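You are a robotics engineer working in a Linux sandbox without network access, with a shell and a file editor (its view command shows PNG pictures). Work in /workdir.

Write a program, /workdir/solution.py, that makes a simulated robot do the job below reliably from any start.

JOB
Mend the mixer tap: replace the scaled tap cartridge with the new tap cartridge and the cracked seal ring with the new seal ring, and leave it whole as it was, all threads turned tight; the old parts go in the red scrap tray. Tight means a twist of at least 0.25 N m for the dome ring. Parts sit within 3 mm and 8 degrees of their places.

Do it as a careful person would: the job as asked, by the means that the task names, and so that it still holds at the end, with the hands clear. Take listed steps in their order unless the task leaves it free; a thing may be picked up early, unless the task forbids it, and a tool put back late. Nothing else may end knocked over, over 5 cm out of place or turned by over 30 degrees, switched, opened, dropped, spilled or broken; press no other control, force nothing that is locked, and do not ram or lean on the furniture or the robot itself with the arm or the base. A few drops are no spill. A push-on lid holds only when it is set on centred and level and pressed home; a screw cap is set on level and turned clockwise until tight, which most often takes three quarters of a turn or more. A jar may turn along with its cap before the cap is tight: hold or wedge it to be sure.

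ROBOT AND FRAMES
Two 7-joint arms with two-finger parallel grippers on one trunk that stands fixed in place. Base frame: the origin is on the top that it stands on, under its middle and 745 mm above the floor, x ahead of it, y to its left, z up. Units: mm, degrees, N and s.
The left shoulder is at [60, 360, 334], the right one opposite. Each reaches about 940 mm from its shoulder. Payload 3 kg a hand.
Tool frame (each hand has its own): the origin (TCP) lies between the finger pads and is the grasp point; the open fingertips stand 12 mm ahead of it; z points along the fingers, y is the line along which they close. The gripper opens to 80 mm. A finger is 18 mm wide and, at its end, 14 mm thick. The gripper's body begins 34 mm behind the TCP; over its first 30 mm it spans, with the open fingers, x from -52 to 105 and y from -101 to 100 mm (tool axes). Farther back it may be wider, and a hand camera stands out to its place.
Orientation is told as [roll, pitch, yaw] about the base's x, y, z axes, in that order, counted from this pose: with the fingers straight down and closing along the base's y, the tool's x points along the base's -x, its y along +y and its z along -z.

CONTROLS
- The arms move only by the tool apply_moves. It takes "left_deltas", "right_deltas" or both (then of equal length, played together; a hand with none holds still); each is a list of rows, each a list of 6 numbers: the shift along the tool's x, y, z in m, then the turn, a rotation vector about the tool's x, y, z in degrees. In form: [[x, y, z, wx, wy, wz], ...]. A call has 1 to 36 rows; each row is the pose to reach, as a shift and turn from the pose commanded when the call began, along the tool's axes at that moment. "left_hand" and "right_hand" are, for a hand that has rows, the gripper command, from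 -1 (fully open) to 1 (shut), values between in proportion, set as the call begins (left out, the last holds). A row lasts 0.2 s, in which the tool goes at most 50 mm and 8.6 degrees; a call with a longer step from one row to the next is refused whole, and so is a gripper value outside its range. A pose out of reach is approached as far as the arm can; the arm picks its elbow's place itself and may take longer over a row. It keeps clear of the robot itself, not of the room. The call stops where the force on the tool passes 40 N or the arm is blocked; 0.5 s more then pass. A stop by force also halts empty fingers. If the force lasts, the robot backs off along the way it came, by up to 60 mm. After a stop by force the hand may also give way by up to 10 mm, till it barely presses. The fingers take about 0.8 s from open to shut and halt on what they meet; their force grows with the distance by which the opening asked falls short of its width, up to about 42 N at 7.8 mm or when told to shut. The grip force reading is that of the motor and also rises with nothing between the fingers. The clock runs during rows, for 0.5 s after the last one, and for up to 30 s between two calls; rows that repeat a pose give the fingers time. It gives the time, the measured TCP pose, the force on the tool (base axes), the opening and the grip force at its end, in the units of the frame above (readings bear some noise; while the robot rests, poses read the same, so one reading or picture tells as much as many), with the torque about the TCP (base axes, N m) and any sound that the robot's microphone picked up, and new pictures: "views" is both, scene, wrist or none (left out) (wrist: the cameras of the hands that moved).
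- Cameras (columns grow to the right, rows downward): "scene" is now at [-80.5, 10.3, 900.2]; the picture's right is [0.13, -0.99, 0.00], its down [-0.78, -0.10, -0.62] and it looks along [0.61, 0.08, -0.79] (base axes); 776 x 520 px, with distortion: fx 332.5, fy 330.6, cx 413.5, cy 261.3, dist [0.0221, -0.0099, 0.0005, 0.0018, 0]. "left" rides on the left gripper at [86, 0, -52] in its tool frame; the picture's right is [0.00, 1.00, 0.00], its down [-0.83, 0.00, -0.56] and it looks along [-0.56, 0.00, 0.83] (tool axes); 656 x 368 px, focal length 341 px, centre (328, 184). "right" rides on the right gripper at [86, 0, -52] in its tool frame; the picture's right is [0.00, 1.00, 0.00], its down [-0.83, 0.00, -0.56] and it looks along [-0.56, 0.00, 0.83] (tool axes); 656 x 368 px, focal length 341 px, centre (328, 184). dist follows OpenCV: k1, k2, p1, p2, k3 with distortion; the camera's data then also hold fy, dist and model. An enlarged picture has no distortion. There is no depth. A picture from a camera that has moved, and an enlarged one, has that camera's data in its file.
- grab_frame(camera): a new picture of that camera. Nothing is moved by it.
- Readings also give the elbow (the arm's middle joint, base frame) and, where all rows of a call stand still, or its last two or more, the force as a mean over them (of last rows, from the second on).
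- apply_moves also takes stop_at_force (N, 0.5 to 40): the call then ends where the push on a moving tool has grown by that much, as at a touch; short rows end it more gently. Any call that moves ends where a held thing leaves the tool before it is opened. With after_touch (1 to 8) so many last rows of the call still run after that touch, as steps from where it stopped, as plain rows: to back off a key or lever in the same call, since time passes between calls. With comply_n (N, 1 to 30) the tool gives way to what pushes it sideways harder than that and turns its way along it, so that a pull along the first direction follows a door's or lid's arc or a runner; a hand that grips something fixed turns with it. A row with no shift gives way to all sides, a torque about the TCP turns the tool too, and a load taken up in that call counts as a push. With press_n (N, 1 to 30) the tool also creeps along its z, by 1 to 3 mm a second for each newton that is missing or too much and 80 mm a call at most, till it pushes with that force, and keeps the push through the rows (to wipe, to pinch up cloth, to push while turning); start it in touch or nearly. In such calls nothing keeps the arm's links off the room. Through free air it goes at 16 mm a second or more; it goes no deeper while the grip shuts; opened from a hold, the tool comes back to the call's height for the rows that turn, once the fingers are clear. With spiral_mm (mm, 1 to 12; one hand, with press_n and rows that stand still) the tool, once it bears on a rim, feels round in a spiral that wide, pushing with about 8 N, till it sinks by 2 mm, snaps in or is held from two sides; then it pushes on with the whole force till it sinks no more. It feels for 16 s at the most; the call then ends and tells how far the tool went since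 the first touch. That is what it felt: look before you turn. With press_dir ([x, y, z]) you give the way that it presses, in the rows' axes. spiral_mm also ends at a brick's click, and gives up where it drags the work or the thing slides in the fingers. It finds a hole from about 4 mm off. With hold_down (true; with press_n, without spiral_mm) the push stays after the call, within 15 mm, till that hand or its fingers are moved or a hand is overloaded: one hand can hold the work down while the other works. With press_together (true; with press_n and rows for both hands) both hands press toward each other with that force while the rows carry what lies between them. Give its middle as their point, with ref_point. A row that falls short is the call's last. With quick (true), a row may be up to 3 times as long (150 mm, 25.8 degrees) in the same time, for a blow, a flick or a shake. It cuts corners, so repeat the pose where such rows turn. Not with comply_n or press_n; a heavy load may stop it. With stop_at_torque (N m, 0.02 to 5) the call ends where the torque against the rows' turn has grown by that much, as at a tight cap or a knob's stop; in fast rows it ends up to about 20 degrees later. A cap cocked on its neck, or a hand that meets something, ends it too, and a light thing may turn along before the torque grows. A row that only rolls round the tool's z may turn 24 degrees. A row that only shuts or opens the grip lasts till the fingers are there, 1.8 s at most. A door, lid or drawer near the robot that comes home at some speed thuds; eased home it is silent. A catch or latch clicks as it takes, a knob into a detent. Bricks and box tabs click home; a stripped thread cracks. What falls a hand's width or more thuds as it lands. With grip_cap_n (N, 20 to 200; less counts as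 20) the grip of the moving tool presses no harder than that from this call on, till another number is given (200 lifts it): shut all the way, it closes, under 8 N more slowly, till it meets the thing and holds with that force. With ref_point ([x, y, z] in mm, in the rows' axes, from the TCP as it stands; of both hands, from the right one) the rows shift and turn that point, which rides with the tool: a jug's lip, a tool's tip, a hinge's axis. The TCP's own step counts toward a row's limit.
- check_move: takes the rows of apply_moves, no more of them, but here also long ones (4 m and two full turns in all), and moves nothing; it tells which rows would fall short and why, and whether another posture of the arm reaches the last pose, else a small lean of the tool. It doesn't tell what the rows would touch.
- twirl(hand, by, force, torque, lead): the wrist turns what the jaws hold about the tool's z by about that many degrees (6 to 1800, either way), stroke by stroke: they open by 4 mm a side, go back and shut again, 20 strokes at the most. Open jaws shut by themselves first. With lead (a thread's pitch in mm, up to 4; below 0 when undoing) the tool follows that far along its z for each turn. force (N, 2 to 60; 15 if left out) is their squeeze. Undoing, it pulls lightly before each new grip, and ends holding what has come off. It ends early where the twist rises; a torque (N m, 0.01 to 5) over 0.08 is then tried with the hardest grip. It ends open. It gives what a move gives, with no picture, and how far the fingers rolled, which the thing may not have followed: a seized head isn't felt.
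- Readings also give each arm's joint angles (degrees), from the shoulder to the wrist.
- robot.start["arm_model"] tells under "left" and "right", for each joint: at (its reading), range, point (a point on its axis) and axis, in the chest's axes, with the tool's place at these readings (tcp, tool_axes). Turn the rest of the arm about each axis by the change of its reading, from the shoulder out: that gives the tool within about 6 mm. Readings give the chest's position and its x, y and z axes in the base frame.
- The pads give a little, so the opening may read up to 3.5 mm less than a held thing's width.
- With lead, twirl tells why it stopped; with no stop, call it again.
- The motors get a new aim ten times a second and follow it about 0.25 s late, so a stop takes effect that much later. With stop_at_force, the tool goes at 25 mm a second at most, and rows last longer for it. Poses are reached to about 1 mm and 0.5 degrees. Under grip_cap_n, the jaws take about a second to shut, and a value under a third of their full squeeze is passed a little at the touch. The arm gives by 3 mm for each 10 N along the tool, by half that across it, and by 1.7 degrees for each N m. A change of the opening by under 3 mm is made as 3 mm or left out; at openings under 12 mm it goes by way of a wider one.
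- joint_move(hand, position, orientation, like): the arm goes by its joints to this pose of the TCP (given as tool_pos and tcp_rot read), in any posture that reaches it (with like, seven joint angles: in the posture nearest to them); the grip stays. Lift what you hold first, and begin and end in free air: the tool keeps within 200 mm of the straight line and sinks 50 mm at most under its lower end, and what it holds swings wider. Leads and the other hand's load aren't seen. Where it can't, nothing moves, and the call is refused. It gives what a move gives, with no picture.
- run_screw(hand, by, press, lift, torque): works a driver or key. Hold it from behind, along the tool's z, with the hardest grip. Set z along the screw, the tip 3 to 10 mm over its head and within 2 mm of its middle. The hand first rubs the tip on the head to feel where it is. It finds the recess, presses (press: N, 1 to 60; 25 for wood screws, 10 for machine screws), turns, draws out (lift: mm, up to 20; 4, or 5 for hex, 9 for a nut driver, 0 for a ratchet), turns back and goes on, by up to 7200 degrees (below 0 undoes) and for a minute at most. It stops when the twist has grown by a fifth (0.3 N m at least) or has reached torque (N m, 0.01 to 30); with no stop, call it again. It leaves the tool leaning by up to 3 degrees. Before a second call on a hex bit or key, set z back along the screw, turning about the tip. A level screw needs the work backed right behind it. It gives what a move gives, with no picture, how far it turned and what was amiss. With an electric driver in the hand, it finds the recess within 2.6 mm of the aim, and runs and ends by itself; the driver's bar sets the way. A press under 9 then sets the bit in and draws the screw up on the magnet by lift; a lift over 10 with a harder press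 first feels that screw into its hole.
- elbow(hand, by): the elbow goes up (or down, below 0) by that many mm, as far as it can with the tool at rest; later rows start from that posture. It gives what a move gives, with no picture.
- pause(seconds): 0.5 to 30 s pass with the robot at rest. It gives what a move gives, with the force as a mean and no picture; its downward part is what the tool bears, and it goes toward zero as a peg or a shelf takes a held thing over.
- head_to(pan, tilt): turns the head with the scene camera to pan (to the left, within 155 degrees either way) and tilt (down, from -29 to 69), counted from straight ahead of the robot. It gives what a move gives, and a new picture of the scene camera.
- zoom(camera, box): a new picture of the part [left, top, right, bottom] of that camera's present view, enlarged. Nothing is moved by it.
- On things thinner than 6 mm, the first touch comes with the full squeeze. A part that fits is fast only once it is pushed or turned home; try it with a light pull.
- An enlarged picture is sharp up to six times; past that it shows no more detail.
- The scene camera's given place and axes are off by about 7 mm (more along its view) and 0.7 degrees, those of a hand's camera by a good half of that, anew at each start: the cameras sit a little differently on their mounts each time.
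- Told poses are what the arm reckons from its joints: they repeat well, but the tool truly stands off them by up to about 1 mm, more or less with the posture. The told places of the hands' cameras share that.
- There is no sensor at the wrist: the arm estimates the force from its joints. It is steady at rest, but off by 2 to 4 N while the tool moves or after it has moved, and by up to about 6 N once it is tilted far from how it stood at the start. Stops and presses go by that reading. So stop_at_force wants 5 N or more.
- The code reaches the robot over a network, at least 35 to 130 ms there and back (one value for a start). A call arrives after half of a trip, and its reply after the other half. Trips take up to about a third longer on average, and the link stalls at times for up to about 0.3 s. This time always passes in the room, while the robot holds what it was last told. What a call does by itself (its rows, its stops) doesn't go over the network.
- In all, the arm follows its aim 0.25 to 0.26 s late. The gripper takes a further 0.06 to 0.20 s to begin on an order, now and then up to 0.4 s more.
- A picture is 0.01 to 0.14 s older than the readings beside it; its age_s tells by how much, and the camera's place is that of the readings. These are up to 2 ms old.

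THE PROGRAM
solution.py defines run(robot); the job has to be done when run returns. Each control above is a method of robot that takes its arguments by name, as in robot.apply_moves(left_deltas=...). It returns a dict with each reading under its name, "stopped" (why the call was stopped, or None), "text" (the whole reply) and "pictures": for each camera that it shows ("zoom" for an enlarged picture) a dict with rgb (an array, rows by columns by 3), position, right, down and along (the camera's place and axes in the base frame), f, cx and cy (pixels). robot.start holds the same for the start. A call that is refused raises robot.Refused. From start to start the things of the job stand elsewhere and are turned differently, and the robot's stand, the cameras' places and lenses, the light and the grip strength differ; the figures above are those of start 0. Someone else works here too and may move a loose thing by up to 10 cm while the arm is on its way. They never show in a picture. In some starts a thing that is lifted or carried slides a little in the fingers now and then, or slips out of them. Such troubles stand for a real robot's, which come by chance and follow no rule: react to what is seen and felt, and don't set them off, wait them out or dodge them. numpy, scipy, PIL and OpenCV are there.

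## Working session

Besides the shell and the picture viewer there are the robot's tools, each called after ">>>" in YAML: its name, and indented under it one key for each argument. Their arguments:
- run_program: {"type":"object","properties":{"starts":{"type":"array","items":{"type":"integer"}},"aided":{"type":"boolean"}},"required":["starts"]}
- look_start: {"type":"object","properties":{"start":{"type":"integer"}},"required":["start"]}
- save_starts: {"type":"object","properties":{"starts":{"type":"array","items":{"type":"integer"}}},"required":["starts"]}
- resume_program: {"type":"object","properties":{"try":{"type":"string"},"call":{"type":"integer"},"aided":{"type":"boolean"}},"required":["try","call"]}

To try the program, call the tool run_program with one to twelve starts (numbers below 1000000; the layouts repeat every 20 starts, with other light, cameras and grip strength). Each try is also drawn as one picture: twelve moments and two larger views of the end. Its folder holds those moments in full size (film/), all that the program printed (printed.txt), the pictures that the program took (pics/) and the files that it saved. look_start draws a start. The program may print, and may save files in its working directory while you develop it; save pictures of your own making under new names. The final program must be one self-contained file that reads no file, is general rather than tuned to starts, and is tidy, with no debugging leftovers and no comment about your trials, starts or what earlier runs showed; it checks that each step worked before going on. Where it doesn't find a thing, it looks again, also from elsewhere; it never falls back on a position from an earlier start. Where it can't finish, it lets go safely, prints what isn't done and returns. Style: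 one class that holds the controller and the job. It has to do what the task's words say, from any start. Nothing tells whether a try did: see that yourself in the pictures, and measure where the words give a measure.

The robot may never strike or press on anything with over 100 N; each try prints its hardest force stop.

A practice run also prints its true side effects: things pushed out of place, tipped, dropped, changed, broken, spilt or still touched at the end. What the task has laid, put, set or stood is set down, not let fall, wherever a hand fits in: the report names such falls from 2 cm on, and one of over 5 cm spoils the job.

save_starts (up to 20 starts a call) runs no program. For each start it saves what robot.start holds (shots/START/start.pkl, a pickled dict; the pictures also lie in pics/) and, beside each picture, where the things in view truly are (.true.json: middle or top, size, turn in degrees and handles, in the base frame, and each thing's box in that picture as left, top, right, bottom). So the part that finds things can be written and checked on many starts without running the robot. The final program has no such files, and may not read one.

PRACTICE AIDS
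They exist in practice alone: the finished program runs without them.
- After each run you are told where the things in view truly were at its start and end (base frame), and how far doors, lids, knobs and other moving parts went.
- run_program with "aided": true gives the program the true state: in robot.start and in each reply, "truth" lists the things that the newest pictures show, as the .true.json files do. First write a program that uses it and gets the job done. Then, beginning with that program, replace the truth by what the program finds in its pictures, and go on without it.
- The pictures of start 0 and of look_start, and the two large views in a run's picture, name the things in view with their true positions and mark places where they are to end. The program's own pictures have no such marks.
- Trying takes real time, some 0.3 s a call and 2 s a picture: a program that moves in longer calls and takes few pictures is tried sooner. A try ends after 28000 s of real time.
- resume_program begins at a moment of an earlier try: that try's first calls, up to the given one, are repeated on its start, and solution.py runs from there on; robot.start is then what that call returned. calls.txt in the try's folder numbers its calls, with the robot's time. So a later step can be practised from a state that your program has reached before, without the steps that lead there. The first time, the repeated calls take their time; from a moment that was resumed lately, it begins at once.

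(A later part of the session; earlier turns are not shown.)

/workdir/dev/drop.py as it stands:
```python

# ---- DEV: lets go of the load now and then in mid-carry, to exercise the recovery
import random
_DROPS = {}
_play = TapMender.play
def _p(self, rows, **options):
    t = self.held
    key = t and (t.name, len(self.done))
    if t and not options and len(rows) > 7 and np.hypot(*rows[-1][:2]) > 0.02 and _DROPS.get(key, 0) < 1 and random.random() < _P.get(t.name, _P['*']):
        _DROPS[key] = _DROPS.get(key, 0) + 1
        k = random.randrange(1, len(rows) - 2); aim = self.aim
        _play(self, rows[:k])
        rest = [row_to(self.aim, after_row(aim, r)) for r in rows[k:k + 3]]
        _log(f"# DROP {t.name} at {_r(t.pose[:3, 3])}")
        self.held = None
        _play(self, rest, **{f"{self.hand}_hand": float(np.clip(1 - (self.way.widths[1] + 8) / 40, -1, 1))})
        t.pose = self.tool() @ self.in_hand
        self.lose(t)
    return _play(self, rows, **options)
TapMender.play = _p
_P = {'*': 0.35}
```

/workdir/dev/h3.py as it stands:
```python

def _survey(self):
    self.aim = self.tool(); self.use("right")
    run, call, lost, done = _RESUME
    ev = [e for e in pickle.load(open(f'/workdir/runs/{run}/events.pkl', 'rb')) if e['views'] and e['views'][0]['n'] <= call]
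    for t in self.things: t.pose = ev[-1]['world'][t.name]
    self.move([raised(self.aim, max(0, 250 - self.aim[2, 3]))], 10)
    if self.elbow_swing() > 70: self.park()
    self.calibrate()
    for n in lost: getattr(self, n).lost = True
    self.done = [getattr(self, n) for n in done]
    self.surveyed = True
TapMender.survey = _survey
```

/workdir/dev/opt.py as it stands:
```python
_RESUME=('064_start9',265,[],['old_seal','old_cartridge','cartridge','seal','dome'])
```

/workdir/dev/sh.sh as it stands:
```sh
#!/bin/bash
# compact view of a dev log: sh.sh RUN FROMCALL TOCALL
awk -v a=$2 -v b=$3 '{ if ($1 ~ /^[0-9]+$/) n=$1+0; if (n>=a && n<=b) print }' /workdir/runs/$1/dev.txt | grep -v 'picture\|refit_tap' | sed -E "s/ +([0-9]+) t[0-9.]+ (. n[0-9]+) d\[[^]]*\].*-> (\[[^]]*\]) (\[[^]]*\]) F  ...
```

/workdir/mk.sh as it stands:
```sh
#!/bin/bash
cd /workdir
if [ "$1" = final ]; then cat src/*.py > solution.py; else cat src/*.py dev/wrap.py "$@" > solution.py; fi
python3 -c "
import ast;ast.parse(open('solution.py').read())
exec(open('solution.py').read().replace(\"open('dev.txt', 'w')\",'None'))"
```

```bash
cd /workdir && dev/sh.sh 066_start9 30 84 210; echo "_RESUME=('063_start16',138,['old_cartridge'],[])" > dev/opt.py && ./mk.sh dev/h3.py dev/opt.py
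```

```text
  confirm [0.0s] lever p [277.1, -2.3, 34.8] yaw -63.4 tilt 89.8 | err [-0.5, -0.2, -0.3] true yaw -64.0 tilt 90 like 0.65
31 r n11 [275.3, -2.5, 34.8] [0.1, -19.9, 25.5] F[0.6, 0.4, -0.2] w 57.9 J [92, 26, -22, 157, 18, -16, 30]   
32 r n1 [275.4, -3.0, 34.7] [0.1, -19.9, 25.5] F[0.2, -0.4, -0.3] w 45.0 J [92, 26, -22, 157, 18, -16, 30]   
33 r n8 [275.5, -3.2, 48.8] [0.1, -19.9, 25.5] F[-0.8, 0.8, 0.7] w 45.0 J [96, 23, -26, 158, 19, -14, 28]   
34 r n1 [275.4, -3.0, 50.4] [0.1, -19.9, 25.5] F[-0.3, -0.1, 0.6] w 45.0 J [97, 23, -26, 158, 20, -14, 28]   
# put_down (call 34 t535.4)
    35 check every row is in reach
  choose [1.1s] ([361.7, -122.3, 30.3, -30.0, -0.0, 58.0], None)
36 r n16 [361.8, -122.3, 105.4] [-0.3, 58.2, -30.4] F[0.6, -0.2, -2.4] w 45.0 J [67, 32, -48, 132, 57, 91, 9]   
  check_grip [0.2s] lever: True diff [-0.3, -0.1, 0.1] rot [-0.1, -0.4, -0.5] like 0.59 p [362.3, -122.7, 103.3] yaw -39.4 tilt 12.2 | err [-0.2, -0.4, -0.4] true yaw -39.0 tilt 12
38 r n15 [361.1, -122.2, 35.1] [-0.9, 58.4, -31.3] F[-0.4, -1.1, -1.8] w 45.0 J [62, 43, -41, 128, 63, 90, 3]   
39 r n6 [361.3, -122.3, 29.8] [-1.0, 58.4, -31.3] F[-0.1, -0.9, -1.5] w 45.0 J [62, 43, -41, 128, 64, 90, 3]   
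40 r n1 [361.3, -122.3, 29.8] [-0.9, 58.4, -30.7] F[-0.3, -1.4, -0.6] w 58.0 J [62, 44, -41, 127, 63, 90, 3]   
41 r n17 [361.6, -122.4, 100.1] [0.0, 0.0, 53.3] F[-0.8, 0.6, 1.2] w 58.0 J [101, 6, -59, 159, 15, 19, -26]   
42 r n1 [362.0, -122.6, 100.3] [0.0, 0.0, 53.2] F[-0.5, 0.5, 1.3] w 80.0 J [101, 6, -59, 159, 15, 19, -26]   
44 r n12 [361.7, -122.9, 100.4] [0.1, 0.1, 143.3] F[0.0, 0.6, 0.0] w 80.0 J [84, 4, -44, 159, 8, 18, -110]   
  spot [13.2s] lever: p [345.6, -145.4, 11.8] yaw -61.9 tilt 0.0 | err [-0.2, 0.2, -0.2] true yaw -62.0 tilt 0 like [0.7, 0.6]
46 r n1 [355.4, -137.3, 99.2] [0.0, 0.1, 142.0] F[-1.3, 0.3, 1.8] w 80.0 J [83, 2, -45, 162, 4, 17, -107]   
48 r n15 [356.2, -137.9, 99.9] [-0.1, 0.1, 51.5] F[1.6, 0.7, 0.9] w 80.0 J [82, 2, -44, 161, 3, 18, -17]   
  spot [0.1s] lever: p [345.7, -145.6, 11.8] yaw -62.4 tilt 0.0 | err [-0.2, 0.2, -0.2] true yaw -62.0 tilt 0 like [0.57, 0.64]
# pick_up lever (call 49 t573.2)
  choose [0.0s] ([345.7, -145.6, 26.3, 27.6, 0.0, 0.0], (0, 58))
50 r n1 [356.1, -138.0, 99.9] [-0.1, 0.2, 51.7] F[1.6, 0.7, 0.9] w 58.0 J [82, 2, -44, 161, 3, 18, -17]   
51 r n8 [345.8, -144.8, 73.0] [0.2, 0.0, 27.6] F[-0.3, 1.2, 1.2] w 58.0 J [79, 8, -36, 162, 22, 12, -7]   
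  confirm [0.0s] lever p [345.4, -145.7, 11.8] yaw -62.5 tilt 0.0 | err [-0.5, 0.3, -0.2] true yaw -62.0 tilt 0 like 0.71
53 r n10 [345.2, -145.6, 26.2] [0.2, 0.0, 27.6] F[0.4, 0.3, 0.9] w 58.0 J [62, 18, -14, 158, 46, 6, -25]   
54 r n1 [345.1, -145.8, 26.1] [0.2, -0.1, 27.6] F[0.4, 0.2, 0.8] w 44.1 J [61, 18, -14, 158, 46, 6, -25]   
55 r n7 [345.2, -145.6, 40.5] [0.2, -0.1, 27.7] F[-0.3, 0.8, -0.4] w 44.1 J [66, 15, -20, 159, 40, 8, -20]   
56 r n1 [345.3, -145.8, 42.0] [0.2, -0.1, 27.6] F[-0.5, 0.2, -0.6] w 44.1 J [67, 15, -21, 159, 39, 8, -20]   
57 r n21 [395.5, 55.4, 160.0] [0.0, -0.1, 133.5] F[0.1, 0.4, -0.3] w 44.1 J [90, 16, -39, 130, 16, 38, -94]   
# insert (call 57 t588.7)
58 r n2 [396.0, 54.4, 155.3] [0.0, 0.0, 133.3] F[0.3, 0.8, 0.5] w 44.1 J [90, 17, -38, 130, 17, 38, -94]   
  check_grip [0.2s] lever: True diff [-0.3, 0.2, -0.0] rot [0.2, 0.1, -0.1] like 0.61 p [395.4, 54.7, 141.0] yaw 43.4 tilt 0.2 | err [-0.3, 0.0, 0.1] true yaw 43.0 tilt 0
60 r n1 [395.9, 54.5, 155.4] [0.1, 0.0, 133.3] F[0.3, 0.8, 0.5] w 44.1 J [90, 17, -38, 130, 17, 38, -94]   
61 r n13 [396.5, 55.6, 130.5] [0.1, -0.1, 133.3] F[-2.4, -2.0, 8.9] w 44.1 J [89, 21, -37, 130, 22, 36, -98]   
62 r n1 [395.7, 55.4, 130.5] [0.1, 0.0, 133.3] F[-0.4, 0.3, 0.7] w 44.1 J [89, 21, -37, 130, 22, 35, -97]   
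63 r n23 [396.2, 55.7, 129.4] [0.3, -0.1, 132.9] F[0.1, -0.3, 1.5] w 44.1 J [88, 21, -36, 130, 22, 36, -97] HEARD snap STOP stopped in row 21 (right hand): the force on the tool changed by as much as was asked;
64 r n1 [396.1, 55.2, 129.2] [0.3, -0.2, 132.9] F[0.2, 0.3, 1.0] w 58.1 J [88, 21, -36, 130, 22, 36, -97]   
65 r n6 [395.8, 54.4, 201.3] [0.2, 0.3, 156.3] F[-1.5, 0.7, -0.4] w 58.1 J [88, 10, -37, 129, 8, 43, -111]   
66 r n1 [395.8, 54.5, 201.3] [0.2, 0.3, 156.2] F[-1.5, 0.8, -0.3] w 80.0 J [88, 10, -37, 129, 8, 43, -111]   
68 r n13 [395.3, 55.4, 200.5] [0.1, -0.1, 66.0] F[-0.2, -0.2, 1.2] w 80.0 J [99, 12, -49, 129, 14, 43, -24]   
  spot [0.1s] lever: p [395.3, 55.8, 114.8] yaw 42.8 tilt 0.0 | err [-0.6, -0.1, -0.2] true yaw 43.0 tilt 0 like [0.77, 0.76]
70 r n5 [567.2, 125.1, 169.0] [0.0, 0.2, 58.8] F[0.0, 1.3, 0.4] w 80.0 J [74, 45, -39, 88, 31, 59, -32]   
72 r n12 [567.6, 124.4, 169.5] [-0.1, 0.1, 149.0] F[-0.9, -0.1, 0.9] w 80.0 J [63, 39, -24, 89, 18, 55, -115]   
  spot [0.1s] scrap tray: p [569.9, 123.7, 12.1] yaw 43.2 tilt 0.0 | err [-0.1, -0.3, -0.4] true yaw 43.0 tilt 0 like [0.84, 0.86]
74 r n2 [538.8, 98.5, 138.6] [-0.2, 0.1, 148.7] F[-0.4, 0.7, 0.5] w 80.0 J [64, 36, -23, 101, 18, 47, -116]   
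76 r n13 [539.6, 98.4, 139.0] [0.2, 0.2, 58.5] F[-1.4, 0.7, 0.0] w 80.0 J [78, 41, -40, 99, 33, 52, -34]   
  spot [0.1s] old cartridge: p [541.0, 97.7, 16.1] yaw 43.6 tilt 0.0 | err [0.0, -0.4, 0.1] true yaw 44.0 tilt 0 like [0.67, 0.62] tint -0.16
78 r n3 [597.1, 151.2, 99.9] [0.3, 0.4, 58.7] F[-0.9, 0.5, 0.6] w 80.0 J [67, 57, -34, 74, 34, 59, -31]   
80 r n14 [598.1, 151.0, 100.0] [0.0, 0.3, 148.5] F[0.8, 0.4, 0.6] w 80.0 J [58, 53, -20, 76, 19, 55, -114]   
  spot [0.1s] old seal ring: p [597.6, 150.8, 15.6] yaw 135.0 tilt 0.0 | err [-0.4, -0.2, -0.4] true yaw 134.0 tilt 0 like [0.76, 0.71] tint -0.09
82 r n20 [559.9, -519.8, 398.0] [0.2, -0.2, 0.1] F[-0.4, 0.5, 0.4] w 80.0 J [50, -15, -62, 116, -13, 72, -8]   
83 r n1 [559.2, -520.9, 399.2] [0.2, -0.2, 0.1] F[-0.3, 1.0, -0.5] w 80.0 J [50, -15, -62, 116, -14, 72, -8]   
    84 joint_move {'hand': 'right', 'position': [560.0, -520.0, 400.0], 'orientation': [0, 0, 0], 'like': [0, 0, 0, 115, 0, 70, 0]} -> [560.1, -520.1, 400.3] J [-7, -6, -10, 116, -2, 70, -16] E 657
```

>>> resume_program:
  try: "063_start16"
  call: 138
  aided: true

```text
start 16: the program ran to its end; ended at 700 s after 268 calls; force stops 0; side effects: none; picture: runs/067_start16/film.png
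truly, at the start (base frame, mm): tap cartridge middle [434.0, 101.0, 46.0], turned -142.0 degrees; seal ring middle [612.0, 202.0, 23.0], turned 45.0 degrees; dome ring middle [502.0, 21.0, 98.0], turned 45.0 degrees; tap lever middle [525.0, -2.0, 131.0], turned 45.0 degrees; red scrap tray top [674.0, 90.0, 16.0], turned 45.0 degrees; tap body middle [521.0, 2.0, 54.0], turned 45.0 degrees; scrap tray middle [674.0, 90.0, 25.0], turned 45.0 degrees; mixer tap board middle [513.0, 11.0, 11.0], turned 45.0 degrees; mixer tap leaflet middle [287.0, 156.0, 133.0], turned 43.0 degrees; blue pyjama top middle [421.0, 582.0, 39.0], its own corners (two of the hem, then the upper outer ends) [[609.0, 566.0, 2.0], [404.0, 769.0, 2.0], [387.0, 647.0, 47.0], [481.0, 546.0, 47.0]], the middle of its top edge [491.0, 654.0, 47.0], 43% lying open
truly, at the end (base frame, mm): dome ring middle [502.0, 21.0, 98.0], turned 159.0 degrees; tap lever middle [525.0, -2.0, 131.0], turned 45.0 degrees; scaled tap cartridge middle [687.0, 106.0, 35.0], turned 125.0 degrees; cracked seal ring middle [685.0, 105.0, 34.0], turned 125.0 degrees; red scrap tray top [674.0, 90.0, 16.0], turned 45.0 degrees; blue pyjama top middle [421.0, 582.0, 39.0], its own corners (two of the hem, then the upper outer ends) [[609.0, 566.0, 2.0], [404.0, 769.0, 2.0], [387.0, 647.0, 47.0], [481.0, 546.0, 47.0]], the middle of its top edge [491.0, 654.0, 47.0], 43% lying open
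The tap is mended.
```

```bash
cd /workdir && ./mk.sh dev/drop.py
```

```text
(no output)
```

>>> run_program:
  starts: [0,1,2,3,4,5,6,7,12,15]
  aided: true

```text
start 0: the program ran to its end; ended at 844 s after 526 calls; force stops 0; side effects: none; picture: runs/068_start0/film.png
truly, at the start (base frame, mm): tap cartridge middle [479.0, 140.0, 46.0], turned -72.0 degrees; seal ring middle [612.0, 202.0, 23.0], turned 45.0 degrees; dome ring middle [502.0, 21.0, 98.0], turned 45.0 degrees; tap lever middle [525.0, -2.0, 131.0], turned 45.0 degrees; red scrap tray top [674.0, 90.0, 16.0], turned 45.0 degrees; tap body middle [521.0, 2.0, 54.0], turned 45.0 degrees; mixer tap board middle [513.0, 11.0, 11.0], turned 45.0 degrees; scrap tray middle [674.0, 90.0, 25.0], turned 45.0 degrees; mixer tap leaflet middle [270.0, 176.0, 133.0], turned 44.0 degrees; blue pyjama top middle [421.0, 582.0, 39.0], its own corners (two of the hem, then the upper outer ends) [[609.0, 566.0, 2.0], [404.0, 769.0, 2.0], [387.0, 647.0, 47.0], [481.0, 546.0, 47.0]], the middle of its top edge [491.0, 654.0, 47.0], 43% lying open
truly, at the end (base frame, mm): tap cartridge middle [503.0, 20.0, 98.0], turned 44.0 degrees; seal ring middle [502.0, 21.0, 99.0], turned 17.0 degrees; dome ring middle [501.0, 21.0, 98.0], turned 160.0 degrees; tap lever middle [524.0, -2.0, 131.0], turned 44.0 degrees; scaled tap cartridge middle [648.0, 61.0, 50.0], turned 46.0 degrees; cracked seal ring middle [700.0, 116.0, 19.0], turned 53.0 degrees; red scrap tray top [674.0, 90.0, 16.0], turned 45.0 degrees; blue pyjama top middle [421.0, 582.0, 39.0], its own corners (two of the hem, then the upper outer ends) [[609.0, 566.0, 2.0], [404.0, 769.0, 2.0], [387.0, 647.0, 47.0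], [481.0, 546.0, 47.0]], the middle of its top edge [491.0, 654.0, 47.0], 43% lying open
Trouble in taking the lever off: the lever slipped out of the fingers
Trouble in scrapping the old seal ring: the old seal ring slipped out of the fingers
Trouble in fitting the new cartridge: the new cartridge slipped out of the fingers
Trouble in fitting the new seal ring: the new seal ring slipped out of the fingers
Trouble in fitting the dome ring: the dome ring slipped out of the fingers
The tap is mended.

start 1: the program ran to its end; ended at 1047 s after 557 calls; force stops 6, the hardest at 40 N; side effects: none; picture: runs/068_start1/film.png
truly, at the start (base frame, mm): tap cartridge middle [568.0, 112.0, 46.0], turned -11.0 degrees; seal ring middle [612.0, 202.0, 23.0], turned 45.0 degrees; dome ring middle [502.0, 21.0, 98.0], turned 45.0 degrees; tap lever middle [525.0, -2.0, 131.0], turned 45.0 degrees; red scrap tray top [674.0, 90.0, 16.0], turned 45.0 degrees; tap body middle [521.0, 2.0, 54.0], turned 45.0 degrees; mixer tap board middle [513.0, 11.0, 11.0], turned 45.0 degrees; scrap tray middle [674.0, 90.0, 25.0], turned 45.0 degrees; mixer tap leaflet middle [263.0, 151.0, 133.0], turned 54.0 degrees
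truly, at the end (base frame, mm): tap cartridge middle [502.0, 20.0, 98.0], turned 45.0 degrees; seal ring middle [501.0, 21.0, 99.0], turned 162.0 degrees; dome ring middle [501.0, 21.0, 98.0], turned 11.0 degrees; tap lever middle [321.0, -62.0, 23.0], turned 63.0 degrees; scaled tap cartridge middle [683.0, 101.0, 35.0], turned 135.0 degrees; cracked seal ring middle [683.0, 100.0, 34.0], turned 134.0 degrees; red scrap tray top [674.0, 90.0, 16.0], turned 45.0 degrees; blue pyjama top middle [421.0, 582.0, 39.0], its own corners (two of the hem, then the upper outer ends) [[609.0, 566.0, 2.0], [404.0, 769.0, 2.0], [387.0, 647.0, 47.0], [481.0, 546.0, 47.0]], the middle of its top edge [491.0, 654.0, 47.0], 43% lying open
Trouble in taking the lever off: the lever slipped out of the fingers
Trouble in scrapping the old cartridge: the old cartridge slipped out of the fingers
Trouble in fitting the new seal ring: the new seal ring slipped out of the fingers
Trouble in fitting the new seal ring: the new seal ring slipped out of the fingers
Trouble in fitting the dome ring: the dome ring slipped out of the fingers
Trouble in fitting the lever: the fingers missed the lever
Trouble in fitting the lever: the fingers missed the lever
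Trouble in fitting the lever: the lever slipped out of the fingers
Trouble in fitting the lever: the fingers missed the lever
Trouble in fitting the lever: the lever slipped out of the fingers
Trouble in fitting the lever: the lever slipped out of the fingers
Not done: fitting the lever, checking the scrap tray

start 2: the program ran to its end; ended at 660 s after 393 calls; force stops 0; side effects: none; picture: runs/068_start2/film.png
truly, at the start (base frame, mm): tap cartridge middle [508.0, 147.0, 46.0], turned 19.0 degrees; seal ring middle [541.0, 202.0, 23.0], turned 45.0 degrees; dome ring middle [431.0, 21.0, 98.0], turned 45.0 degrees; tap lever middle [454.0, -2.0, 131.0], turned 45.0 degrees; red scrap tray top [603.0, 90.0, 16.0], turned 45.0 degrees; tap body middle [450.0, 2.0, 54.0], turned 45.0 degrees; mixer tap board middle [442.0, 11.0, 11.0], turned 45.0 degrees; scrap tray middle [603.0, 90.0, 25.0], turned 45.0 degrees; blue pyjama top middle [350.0, 582.0, 39.0], its own corners (two of the hem, then the upper outer ends) [[538.0, 566.0, 2.0], [334.0, 769.0, 2.0], [316.0, 647.0, 47.0], [410.0, 546.0, 47.0]], the middle of its top edge [420.0, 654.0, 47.0], 43% lying open
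truly, at the end (base frame, mm): tap cartridge middle [432.0, 21.0, 98.0], turned 45.0 degrees; seal ring middle [431.0, 22.0, 99.0], turned 30.0 degrees; dome ring middle [431.0, 21.0, 98.0], turned 148.0 degrees; tap lever middle [453.0, -2.0, 131.0], turned 44.0 degrees; scaled tap cartridge middle [577.0, 61.0, 50.0], turned 45.0 degrees; cracked seal ring middle [630.0, 117.0, 19.0], turned 136.0 degrees; red scrap tray top [603.0, 90.0, 16.0], turned 45.0 degrees; blue pyjama top middle [350.0, 582.0, 39.0], its own corners (two of the hem, then the upper outer ends) [[538.0, 566.0, 2.0], [334.0, 769.0, 2.0], [316.0, 647.0, 47.0], [410.0, 546.0, 47.0]], the middle of its top edge [420.0, 654.0, 47.0], 43% lying open
Trouble in taking the lever off: the lever slipped out of the fingers
Trouble in taking the dome ring off: the dome ring slipped out of the fingers
Trouble in scrapping the old seal ring: the old seal ring slipped out of the fingers
Trouble in fitting the new seal ring: the new seal ring slipped out of the fingers
Trouble in fitting the lever: the lever slipped out of the fingers
The tap is mended.

start 3: the program ran to its end; ended at 679 s after 385 calls; force stops 0; side effects: none; picture: runs/068_start3/film.png
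truly, at the start (base frame, mm): tap cartridge middle [547.0, 214.0, 46.0], turned -131.0 degrees; seal ring middle [612.0, 202.0, 23.0], turned 45.0 degrees; dome ring middle [502.0, 21.0, 98.0], turned 45.0 degrees; tap lever middle [525.0, -2.0, 131.0], turned 45.0 degrees; red scrap tray top [672.0, 130.0, 16.0], turned -129.0 degrees; tap body middle [521.0, 2.0, 54.0], turned 45.0 degrees; mixer tap board middle [513.0, 11.0, 11.0], turned 45.0 degrees; scrap tray middle [672.0, 130.0, 25.0], turned -129.0 degrees; mixer tap leaflet middle [260.0, 151.0, 133.0], turned 49.0 degrees; blue pyjama top middle [421.0, 582.0, 39.0], its own corners (two of the hem, then the upper outer ends) [[609.0, 566.0, 2.0], [404.0, 769.0, 2.0], [387.0, 647.0, 47.0], [481.0, 546.0, 47.0]], the middle of its top edge [491.0, 654.0, 47.0], 43% lying open
truly, at the end (base frame, mm): tap cartridge middle [503.0, 19.0, 98.0], turned 43.0 degrees; seal ring middle [503.0, 21.0, 99.0], turned 20.0 degrees; dome ring middle [502.0, 20.0, 98.0], turned 167.0 degrees; tap lever middle [525.0, -3.0, 131.0], turned 44.0 degrees; scaled tap cartridge middle [648.0, 97.0, 50.0], turned 34.0 degrees; cracked seal ring middle [696.0, 159.0, 19.0], turned -39.0 degrees; red scrap tray top [672.0, 130.0, 16.0], turned -129.0 degrees; blue pyjama top middle [421.0, 582.0, 39.0], its own corners (two of the hem, then the upper outer ends) [[609.0, 566.0, 2.0], [404.0, 769.0, 2.0], [387.0, 647.0, 47.0], [481.0, 546.0, 47.0]], the middle of its top edge [491.0, 654.0, 47.0], 43% lying open
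Trouble in scrapping the old cartridge: the old cartridge slipped out of the fingers
The tap is mended.

start 4: the program ran to its end; ended at 686 s after 412 calls; force stops 0; side effects: none; picture: runs/068_start4/film.png
truly, at the start (base frame, mm): tap cartridge middle [484.0, 123.0, 46.0], turned 74.0 degrees; seal ring middle [541.0, 202.0, 23.0], turned 45.0 degrees; dome ring middle [431.0, 21.0, 98.0], turned 45.0 degrees; tap lever middle [454.0, -2.0, 131.0], turned 45.0 degrees; red scrap tray top [603.0, 90.0, 16.0], turned 45.0 degrees; tap body middle [450.0, 2.0, 54.0], turned 45.0 degrees; mixer tap leaflet middle [237.0, 170.0, 133.0], turned 42.0 degrees; scrap tray middle [603.0, 90.0, 25.0], turned 45.0 degrees; mixer tap board middle [442.0, 11.0, 11.0], turned 45.0 degrees; blue pyjama top middle [350.0, 582.0, 39.0], its own corners (two of the hem, then the upper outer ends) [[538.0, 566.0, 2.0], [334.0, 769.0, 2.0], [316.0, 647.0, 47.0], [410.0, 546.0, 47.0]], the middle of its top edge [420.0, 654.0, 47.0], 43% lying open
truly, at the end (base frame, mm): tap cartridge middle [431.0, 20.0, 98.0], turned 44.0 degrees; seal ring middle [429.0, 21.0, 99.0], turned 73.0 degrees; dome ring middle [430.0, 21.0, 98.0], turned -87.0 degrees; tap lever middle [453.0, -2.0, 131.0], turned 45.0 degrees; scaled tap cartridge middle [577.0, 61.0, 50.0], turned 46.0 degrees; cracked seal ring middle [630.0, 119.0, 19.0], turned 135.0 degrees; red scrap tray top [603.0, 90.0, 16.0], turned 45.0 degrees; blue pyjama top middle [350.0, 582.0, 39.0], its own corners (two of the hem, then the upper outer ends) [[538.0, 566.0, 2.0], [334.0, 769.0, 2.0], [316.0, 647.0, 47.0], [410.0, 546.0, 47.0]], the middle of its top edge [420.0, 654.0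, 47.0], 43% lying open
Trouble in taking the dome ring off: the dome ring slipped out of the fingers
Trouble in fitting the new seal ring: the new seal ring slipped out of the fingers
Trouble in fitting the dome ring: the dome ring slipped out of the fingers
The tap is mended.

start 5: the program ran to its end; ended at 705 s after 403 calls; force stops 0; side effects: none; picture: runs/068_start5/film.png
truly, at the start (base frame, mm): tap cartridge middle [454.0, 109.0, 46.0], turned 180.0 degrees; seal ring middle [612.0, 202.0, 23.0], turned 45.0 degrees; dome ring middle [502.0, 21.0, 98.0], turned 45.0 degrees; tap lever middle [525.0, -2.0, 131.0], turned 45.0 degrees; red scrap tray top [674.0, 90.0, 16.0], turned 45.0 degrees; tap body middle [521.0, 2.0, 54.0], turned 45.0 degrees; scrap tray middle [674.0, 90.0, 25.0], turned 45.0 degrees; mixer tap board middle [513.0, 11.0, 11.0], turned 45.0 degrees
truly, at the end (base frame, mm): tap cartridge middle [502.0, 21.0, 98.0], turned 45.0 degrees; seal ring middle [501.0, 22.0, 99.0], turned -47.0 degrees; dome ring middle [502.0, 22.0, 98.0], turned -65.0 degrees; tap lever middle [525.0, -1.0, 131.0], turned 45.0 degrees; scaled tap cartridge middle [648.0, 61.0, 50.0], turned 45.0 degrees; cracked seal ring middle [702.0, 118.0, 19.0], turned 146.0 degrees; red scrap tray top [674.0, 90.0, 16.0], turned 45.0 degrees; blue pyjama top middle [421.0, 582.0, 39.0], its own corners (two of the hem, then the upper outer ends) [[609.0, 566.0, 2.0], [404.0, 769.0, 2.0], [387.0, 647.0, 47.0], [481.0, 546.0, 47.0]], the middle of its top edge [491.0, 654.0, 47.0], 43% lying open
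Trouble in taking the lever off: the lever slipped out of the fingers
Trouble in fitting the new seal ring: the new seal ring slipped out of the fingers
Trouble in fitting the dome ring: the dome ring slipped out of the fingers
The tap is mended.

start 6: the program ran to its end; ended at 876 s after 508 calls; force stops 3, the hardest at 44 N; side effects: none; picture: runs/068_start6/film.png
truly, at the start (base frame, mm): tap cartridge middle [382.0, 113.0, 46.0], turned -174.0 degrees; seal ring middle [541.0, 202.0, 23.0], turned 45.0 degrees; dome ring middle [431.0, 21.0, 98.0], turned 45.0 degrees; tap lever middle [454.0, -2.0, 131.0], turned 45.0 degrees; red scrap tray top [603.0, 90.0, 16.0], turned 45.0 degrees; mixer tap leaflet middle [232.0, 204.0, 133.0], turned 39.0 degrees; blue pyjama top middle [350.0, 582.0, 39.0], its own corners (two of the hem, then the upper outer ends) [[538.0, 566.0, 2.0], [334.0, 769.0, 2.0], [316.0, 647.0, 47.0], [410.0, 546.0, 47.0]], the middle of its top edge [420.0, 654.0, 47.0], 43% lying open; tap body middle [450.0, 2.0, 54.0], turned 45.0 degrees; scrap tray middle [603.0, 90.0, 25.0], turned 45.0 degrees; mixer tap board middle [442.0, 11.0, 11.0], turned 45.0 degrees
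truly, at the end (base frame, mm): tap cartridge middle [433.0, 21.0, 98.0], turned 44.0 degrees; seal ring middle [432.0, 23.0, 99.0], turned -97.0 degrees; dome ring middle [432.0, 22.0, 98.0], turned -122.0 degrees; tap lever middle [454.0, -2.0, 131.0], turned 43.0 degrees; scaled tap cartridge middle [578.0, 61.0, 50.0], turned 45.0 degrees; cracked seal ring middle [633.0, 117.0, 19.0], turned 135.0 degrees; red scrap tray top [603.0, 90.0, 16.0], turned 45.0 degrees; blue pyjama top middle [350.0, 582.0, 39.0], its own corners (two of the hem, then the upper outer ends) [[538.0, 566.0, 2.0], [334.0, 769.0, 2.0], [316.0, 647.0, 47.0], [410.0, 546.0, 47.0]], the middle of its top edge [420.0, 654.0, 47.0], 43% lying open
Trouble in taking the lever off: the lever slipped out of the fingers
Trouble in fitting the new cartridge: the new cartridge slipped out of the fingers
Trouble in fitting the new seal ring: the new seal ring slipped out of the fingers
Trouble in fitting the new seal ring: the new seal ring slipped out of the fingers
Trouble in fitting the dome ring: the dome ring slipped out of the fingers
Trouble in fitting the lever: the fingers missed the lever
Trouble in fitting the lever: the fingers missed the lever
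Trouble in fitting the lever: the fingers missed the lever
The tap is mended.

start 7: the program ran to its end; ended at 825 s after 502 calls; force stops 0; side effects: none; picture: runs/068_start7/film.png
truly, at the start (base frame, mm): tap cartridge middle [590.0, 318.0, 18.0], turned -42.0 degrees; seal ring middle [541.0, 202.0, 23.0], turned 45.0 degrees; dome ring middle [431.0, 21.0, 98.0], turned 45.0 degrees; tap lever middle [454.0, -2.0, 131.0], turned 45.0 degrees; red scrap tray top [593.0, 69.0, 16.0], turned -134.0 degrees; mixer tap leaflet middle [240.0, 217.0, 133.0], turned 53.0 degrees; tap body middle [450.0, 2.0, 54.0], turned 45.0 degrees; scrap tray middle [593.0, 69.0, 25.0], turned -134.0 degrees; mixer tap board middle [442.0, 11.0, 11.0], turned 45.0 degrees; blue pyjama top middle [350.0, 582.0, 39.0], its own corners (two of the hem, then the upper outer ends) [[538.0, 566.0, 2.0], [334.0, 769.0, 2.0], [316.0, 647.0, 47.0], [410.0, 546.0, 47.0]], the middle of its top edge [420.0, 654.0, 47.0], 43% lying open
truly, at the end (base frame, mm): tap cartridge middle [432.0, 20.0, 98.0], turned 45.0 degrees; seal ring middle [430.0, 21.0, 99.0], turned 76.0 degrees; dome ring middle [431.0, 21.0, 98.0], turned -110.0 degrees; tap lever middle [454.0, -3.0, 131.0], turned 43.0 degrees; scaled tap cartridge middle [567.0, 39.0, 50.0], turned 46.0 degrees; cracked seal ring middle [620.0, 97.0, 19.0], turned 179.0 degrees; red scrap tray top [593.0, 69.0, 16.0], turned -134.0 degrees; blue pyjama top middle [350.0, 582.0, 39.0], its own corners (two of the hem, then the upper outer ends) [[538.0, 566.0, 2.0], [334.0, 769.0, 2.0], [316.0, 647.0, 47.0], [410.0, 546.0, 47.0]], the middle of its top edge [420.0, 654.0, 47.0], 43% lying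 open
Trouble in taking the dome ring off: the dome ring slipped out of the fingers
Trouble in scrapping the old seal ring: the old seal ring slipped out of the fingers
Trouble in fitting the new cartridge: the new cartridge slipped out of the fingers
Trouble in fitting the new seal ring: the new seal ring slipped out of the fingers
Trouble in fitting the lever: the lever slipped out of the fingers
The tap is mended.

start 12: the program ran to its end; ended at 789 s after 428 calls; force stops 0; side effects: none; picture: runs/068_start12/film.png
truly, at the start (base frame, mm): tap cartridge middle [692.0, 278.0, 17.0], turned -45.0 degrees; seal ring middle [612.0, 202.0, 23.0], turned 45.0 degrees; dome ring middle [502.0, 21.0, 98.0], turned 45.0 degrees; tap lever middle [525.0, -2.0, 131.0], turned 45.0 degrees; red scrap tray top [674.0, 90.0, 16.0], turned 45.0 degrees; tap body middle [521.0, 2.0, 54.0], turned 45.0 degrees; mixer tap board middle [513.0, 11.0, 11.0], turned 45.0 degrees; mixer tap leaflet middle [263.0, 130.0, 133.0], turned 51.0 degrees; blue pyjama top middle [421.0, 582.0, 39.0], its own corners (two of the hem, then the upper outer ends) [[609.0, 566.0, 2.0], [404.0, 769.0, 2.0], [387.0, 647.0, 47.0], [481.0, 546.0, 47.0]], the middle of its top edge [491.0, 654.0, 47.0], 43% lying open; scrap tray middle [674.0, 90.0, 25.0], turned 45.0 degrees
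truly, at the end (base frame, mm): tap cartridge middle [502.0, 21.0, 98.0], turned 45.0 degrees; seal ring middle [501.0, 22.0, 99.0], turned 29.0 degrees; dome ring middle [501.0, 22.0, 98.0], turned 166.0 degrees; tap lever middle [525.0, -1.0, 131.0], turned 46.0 degrees; scaled tap cartridge middle [646.0, 60.0, 50.0], turned 46.0 degrees; cracked seal ring middle [701.0, 118.0, 19.0], turned 150.0 degrees; red scrap tray top [674.0, 90.0, 16.0], turned 45.0 degrees; blue pyjama top middle [421.0, 582.0, 39.0], its own corners (two of the hem, then the upper outer ends) [[609.0, 566.0, 2.0], [404.0, 769.0, 2.0], [387.0, 647.0, 47.0], [481.0, 546.0, 47.0]], the middle of its top edge [491.0, 654.0, 47.0], 43% lying open
Trouble in taking the lever off: the lever slipped out of the fingers
Trouble in fitting the new cartridge: the new cartridge slipped out of the fingers
Trouble in fitting the new seal ring: the new seal ring slipped out of the fingers
The tap is mended.

start 15: the program ran to its end; ended at 1004 s after 516 calls; force stops 0; side effects: none; picture: runs/068_start15/film.png
truly, at the start (base frame, mm): tap cartridge middle [594.0, 139.0, 46.0], turned -47.0 degrees; seal ring middle [612.0, 202.0, 23.0], turned 45.0 degrees; dome ring middle [502.0, 21.0, 98.0], turned 45.0 degrees; tap lever middle [525.0, -2.0, 131.0], turned 45.0 degrees; red scrap tray top [674.0, 90.0, 16.0], turned 45.0 degrees; tap body middle [521.0, 2.0, 54.0], turned 45.0 degrees; blue pyjama top middle [421.0, 582.0, 39.0], its own corners (two of the hem, then the upper outer ends) [[609.0, 566.0, 2.0], [404.0, 769.0, 2.0], [387.0, 647.0, 47.0], [481.0, 546.0, 47.0]], the middle of its top edge [491.0, 654.0, 47.0], 43% lying open; mixer tap board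 middle [513.0, 11.0, 11.0], turned 45.0 degrees; mixer tap leaflet middle [276.0, 165.0, 133.0], turned 37.0 degrees; scrap tray middle [674.0, 90.0, 25.0], turned 45.0 degrees
truly, at the end (base frame, mm): tap cartridge middle [502.0, 21.0, 98.0], turned 45.0 degrees; seal ring middle [501.0, 23.0, 99.0], turned 31.0 degrees; dome ring middle [501.0, 22.0, 98.0], turned -171.0 degrees; tap lever middle [525.0, -1.0, 131.0], turned 45.0 degrees; scaled tap cartridge middle [647.0, 67.0, 50.0], turned 47.0 degrees; cracked seal ring middle [698.0, 120.0, 19.0], turned -137.0 degrees; red scrap tray top [672.0, 99.0, 16.0], turned 45.0 degrees; blue pyjama top middle [421.0, 582.0, 39.0], its own corners (two of the hem, then the upper outer ends) [[609.0, 566.0, 2.0], [404.0, 769.0, 2.0], [387.0, 647.0, 47.0], [481.0, 546.0, 47.0]], the middle of its top edge [491.0, 654.0, 47.0], 43% lying open
Trouble in scrapping the old seal ring: the old seal ring slipped out of the fingers
Trouble in scrapping the old seal ring: the old seal ring has moved
Trouble in fitting the new cartridge: the new cartridge slipped out of the fingers
Trouble in fitting the dome ring: the dome ring slipped out of the fingers
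Trouble in fitting the lever: the lever slipped out of the fingers
The tap is mended.
```

```bash
cd /workdir && for s in 1 6; do echo "== $s"; grep -v '^    ' runs/068_start$s/dev.txt | grep -v refit_tap | cut -c1-190 | awk '/DROP lever/{d=3} d>0{print; d--; next} /# refit lever/{f=1} f' | head -75; done
```

```text
== 1
# DROP lever at [459.3, -26.8, 146.5]
  !! put_down: the lever slipped out of the fingers
  !! take_off: the lever slipped out of the fingers
# refit lever (call 403 t722.9)
# fit_lever (call 403 t722.9)
  spot [0.1s] new cartridge: p [500.9, 20.9, 63.8] yaw 44.7 tilt 0.0 | err [-0.1, -0.2, -0.2] true yaw 45.0 tilt 0 like [0.62, 0.7] tint 0.00
  spot [0.1s] lever: p [442.9, -46.3, 12.2] yaw 26.6 tilt 0.0 | err [-0.5, -0.5, 0.2] true yaw 28.0 tilt 0 like [0.62, 0.62]
# pick_up lever (call 411 t732.8)
  choose [0.0s] None
  choose [14.1s] ([442.3, -49.5, 43.5, 80.0, 0.0, -18.0], (259, 48))
  confirm [0.1s] lever p [442.8, -46.3, 12.2] yaw 27.1 tilt 0.0 | err [-0.4, -0.3, 0.2] true yaw 28.0 tilt 0 like 0.65
  !! pick_up: the fingers missed the lever
  !! fit_lever: the fingers missed the lever
  !! refit: the fingers missed the lever
# free_hand (call 421 t755.1)
# refit lever (call 423 t759.4)
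# fit_lever (call 423 t759.4)
  spot [0.1s] new cartridge: p [500.8, 20.9, 64.1] yaw 43.8 tilt 0.0 | err [-0.2, -0.1, 0.1] true yaw 45.0 tilt 0 like [0.7, 0.61] tint 0.00
  spot [0.1s] lever: p [442.7, -45.9, 12.7] yaw 27.3 tilt 0.0 | err [-0.4, 0.2, 0.7] true yaw 28.0 tilt 0 like [0.65, 0.69]
# pick_up lever (call 432 t771.6)
  choose [0.0s] None
  choose [14.2s] ([443.2, -44.5, 42.4, 70.0, 0.0, -18.0], (256, 52))
  confirm [0.1s] lever p [442.4, -46.5, 12.7] yaw 27.2 tilt 0.0 | err [-0.7, -0.5, 0.7] true yaw 28.0 tilt 0 like 0.62
  !! pick_up: the fingers missed the lever
  !! fit_lever: the fingers missed the lever
  !! refit: the fingers missed the lever
# free_hand (call 441 t793.5)
# refit lever (call 444 t797.9)
# fit_lever (call 444 t797.9)
  spot [0.1s] new cartridge: p [500.8, 21.1, 64.0] yaw 43.2 tilt 0.0 | err [-0.2, 0.0, 0.0] true yaw 45.0 tilt 0 like [0.71, 0.55] tint 0.00
  spot [11.2s] lever: p [450.1, -46.2, 12.5] yaw 25.7 tilt 0.0 | err [-0.8, 0.4, 0.5] true yaw 26.0 tilt 0 like [0.69, 0.7]
# pick_up lever (call 453 t810.4)
  choose [0.0s] None
  choose [16.4s] ([450.5, -44.9, 42.7, 70.0, 0.0, -18.0], (262, 51))
  confirm [0.0s] lever p [449.8, -46.6, 12.5] yaw 25.6 tilt 0.0 | err [-1.2, 0.0, 0.5] true yaw 26.0 tilt 0 like 0.63
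  !! pick_up: the lever slipped out of the fingers
  !! fit_lever: the lever slipped out of the fingers
  !! refit: the lever slipped out of the fingers
# free_hand (call 464 t849.3)
# recover lever (call 468 t859.9)
  spot [10.7s] lever: p [454.3, -45.6, 12.3] yaw 23.6 tilt 0.0 | err [-0.6, -0.5, 0.3] true yaw 25.0 tilt 0 like [0.64, 0.57]
# refit lever (call 473 t868.1)
# fit_lever (call 473 t868.1)
  spot [0.1s] new cartridge: p [500.9, 21.0, 63.9] yaw 43.5 tilt 0.0 | err [-0.1, -0.1, -0.1] true yaw 45.0 tilt 0 like [0.57, 0.71] tint 0.00
  spot [0.1s] lever: p [454.1, -45.8, 12.3] yaw 24.3 tilt 0.0 | err [-0.4, -0.5, 0.3] true yaw 25.0 tilt 0 like [0.7, 0.66]
# pick_up lever (call 481 t888.4)
  choose [0.0s] None
  choose [21.7s] ([454.6, -44.6, 42.8, 70.0, -0.0, -18.0], (260, 51))
  confirm [0.0s] lever p [454.0, -45.6, 12.3] yaw 24.3 tilt 0.0 | err [-0.5, -0.3, 0.3] true yaw 25.0 tilt 0 like 0.64
  !! pick_up: the fingers missed the lever
  !! fit_lever: the fingers missed the lever
  !! refit: the fingers missed the lever
# free_hand (call 490 t918.6)
# refit lever (call 492 t922.9)
# fit_lever (call 492 t922.9)
  spot [0.1s] new cartridge: p [500.9, 21.0, 64.1] yaw 43.5 tilt 0.0 | err [-0.1, -0.1, 0.1] true yaw 45.0 tilt 0 like [0.7, 0.64] tint 0.00
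  spot [0.1s] lever: p [454.2, -44.6, 12.1] yaw 23.6 tilt 0.0 | err [-0.7, -0.5, 0.1] true yaw 25.0 tilt 0 like [0.6, 0.6]
# pick_up lever (call 501 t934.1)
  choose [0.0s] None
  choose [21.5s] ([455.3, -42.8, 39.9, 60.0, 0.0, -18.0], (258, 53))
  confirm [0.0s] lever p [454.4, -44.4, 12.1] yaw 23.9 tilt 0.0 | err [-0.4, -0.2, 0.1] true yaw 25.0 tilt 0 like 0.68
# put_down (call 512 t966.4)
  choose [0.0s] ([403.5, -89.7, 40.0, 60.0, 0.0, -18.0], None)
  !! put_down: the lever slipped out of the fingers
  !! fit_lever: the lever slipped out of the fingers
  !! refit: the lever slipped out of the fingers
# free_hand (call 514 t967.8)
# recover lever (call 516 t970.9)
  spot [8.2s] lever: p [427.3, -79.9, 36.0] yaw -112.6 tilt 176.1 | err [-0.7, 0.2, -1.7] true yaw -114.0 tilt 176 like [0.62, 0.57]
  spot [0.0s] lever: p [427.4, -79.8, 36.1] yaw -112.5 tilt 176.3 | err [-0.5, 0.6, -1.8] true yaw -114.0 tilt 176 like [0.67, 0.65]
# refit lever (call 525 t989.8)
# fit_lever (call 525 t989.8)
  spot [0.1s] new cartridge: p [501.0, 21.0, 64.6] yaw 43.4 tilt 0.0 | err [0.1, -0.1, 0.6] true yaw 45.0 tilt 0 like [0.69, 0.6] tint 0.00
  spot [0.0s] lever: p [427.6, -79.7, 35.9] yaw -112.1 tilt 176.2 | err [-0.2, 0.8, -1.9] true yaw -114.0 tilt 176 like [0.62, 0.63]
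# pick_up lever (call 533 t1000.2)
== 6
# DROP lever at [389.9, -26.7, 146.0]
  !! put_down: the lever slipped out of the fingers
  !! take_off: the lever slipped out of the fingers
# refit lever (call 395 t653.2)
# fit_lever (call 395 t653.2)
  spot [0.1s] new cartridge: p [432.6, 22.6, 64.0] yaw 43.9 tilt 0.0 | err [0.7, 0.5, -0.0] true yaw 44.0 tilt 0 like [0.68, 0.75] tint 0.00
  spot [0.1s] lever: p [372.0, -46.8, 12.2] yaw 32.1 tilt 0.0 | err [0.3, -0.5, 0.2] true yaw 33.0 tilt 0 like [0.62, 0.59]
# pick_up lever (call 403 t662.3)
  choose [0.0s] None
  choose [12.1s] ([371.5, -49.6, 42.1, 80.0, 0.0, -18.0], (248, 50))
  confirm [0.0s] lever p [371.8, -46.9, 12.2] yaw 32.5 tilt 0.0 | err [0.3, -0.4, 0.2] true yaw 33.0 tilt 0 like 0.57
  !! pick_up: the fingers missed the lever
  !! fit_lever: the fingers missed the lever
  !! refit: the fingers missed the lever
# free_hand (call 409 t682.8)
# refit lever (call 411 t687.5)
# fit_lever (call 411 t687.5)
  spot [0.1s] new cartridge: p [432.7, 22.4, 64.1] yaw 43.0 tilt 0.0 | err [0.7, 0.3, 0.1] true yaw 44.0 tilt 0 like [0.74, 0.65] tint 0.00
  spot [0.1s] lever: p [373.3, -46.2, 12.2] yaw 31.7 tilt 0.0 | err [0.4, 0.0, 0.2] true yaw 33.0 tilt 0 like [0.6, 0.61]
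# pick_up lever (call 420 t698.7)
  choose [0.0s] None
  choose [12.7s] ([372.8, -49.0, 42.2, 80.0, -0.0, -18.0], (249, 50))
  confirm [0.0s] lever p [373.4, -46.3, 12.2] yaw 32.1 tilt 0.0 | err [0.8, 0.1, 0.2] true yaw 33.0 tilt 0 like 0.56
  !! pick_up: the fingers missed the lever
  !! fit_lever: the fingers missed the lever
  !! refit: the fingers missed the lever
# free_hand (call 427 t718.8)
# refit lever (call 429 t723.5)
# fit_lever (call 429 t723.5)
  spot [0.1s] new cartridge: p [432.6, 22.6, 63.5] yaw 43.0 tilt 0.0 | err [0.6, 0.5, -0.5] true yaw 44.0 tilt 0 like [0.75, 0.68] tint 0.00
  spot [0.1s] lever: p [373.7, -45.5, 11.6] yaw 32.0 tilt 0.0 | err [0.0, -0.2, -0.4] true yaw 33.0 tilt 0 like [0.6, 0.61]
# pick_up lever (call 438 t734.8)
  choose [0.0s] None
  choose [14.0s] ([373.2, -48.3, 41.6, 80.0, -0.0, -18.0], (248, 50))
  confirm [0.0s] lever p [373.7, -45.4, 11.6] yaw 32.3 tilt 0.0 | err [0.1, 0.0, -0.4] true yaw 33.0 tilt 0 like 0.53
  !! pick_up: the fingers missed the lever
  !! fit_lever: the fingers missed the lever
  !! refit: the fingers missed the lever
# free_hand (call 445 t756.2)
# refit lever (call 449 t767.5)
# fit_lever (call 449 t767.5)
  spot [0.1s] new cartridge: p [432.8, 22.7, 64.0] yaw 42.5 tilt 0.0 | err [0.8, 0.6, 0.0] true yaw 44.0 tilt 0 like [0.75, 0.66] tint 0.00
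  spot [0.1s] lever: p [374.8, -44.7, 12.2] yaw 30.8 tilt 0.0 | err [0.5, -0.7, 0.2] true yaw 32.0 tilt 0 like [0.59, 0.57]
# pick_up lever (call 458 t782.8)
  choose [0.0s] None
  choose [14.5s] ([364.6, -46.4, 35.9, 10.0, 0.0, 0.0], (203, 55))
  confirm [0.0s] lever p [375.0, -44.4, 12.2] yaw 31.1 tilt 0.0 | err [0.8, -0.3, 0.2] true yaw 32.0 tilt 0 like 0.65
# put_down (call 465 t809.1)
  choose [0.0s] ([322.9, -94.1, 36.2, 15.0, 0.0, 0.0], None)
  check_grip [0.3s] lever: True diff [-0.3, 0.2, -0.0] rot [0.2, 0.2, -0.0] like 0.69 p [333.2, -91.7, 81.3] yaw 36.1 tilt 0.1 | err [0.4, -0.0, 0.3] true yaw 38.0 tilt 0
  spot [0.1s] lever: p [333.0, -91.6, 11.8] yaw 36.6 tilt 0.0 | err [0.4, 0.2, -0.2] true yaw 38.0 tilt 0 like [0.59, 0.53]
# pick_up lever (call 475 t824.2)
  choose [0.0s] ([333.0, -91.6, 26.3, 126.6, 0.0, 0.0], (0, 58))
  confirm [0.1s] lever p [332.9, -91.7, 11.8] yaw 36.8 tilt 0.0 | err [0.5, 0.2, -0.2] true yaw 38.0 tilt 0 like 0.61
# insert (call 483 t838.5)
  check_grip [0.2s] lever: True diff [-0.7, -0.2, 0.0] rot [-1.1, -0.7, -0.2] like 0.61 p [432.4, 23.5, 141.0] yaw 43.0 tilt 1.5 | err [0.0, 0.7, -0.5] true yaw 44.0 tilt 1
  spot [0.1s] lever: p [432.9, 22.2, 115.2] yaw 42.7 tilt 0.0 | err [1.0, 0.3, 0.2] true yaw 43.0 tilt 0 like [0.69, 0.73]
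  spot [0.1s] scrap tray: p [604.2, 90.3, 12.2] yaw 44.8 tilt 0.0 | err [1.2, 0.3, -0.3] true yaw 45.0 tilt 0 like [0.88, 0.82]
  spot [0.1s] old cartridge: p [577.6, 62.4, 16.0] yaw 45.1 tilt 0.0 | err [0.6, 0.3, 0.0] true yaw 45.0 tilt 0 like [0.65, 0.63] tint -0.15
  spot [0.1s] old seal ring: p [633.6, 117.1, 16.2] yaw 135.0 tilt 0.0 | err [0.6, 0.1, 0.2] true yaw 135.0 tilt 0 like [0.72, 0.64] tint -0.09
```

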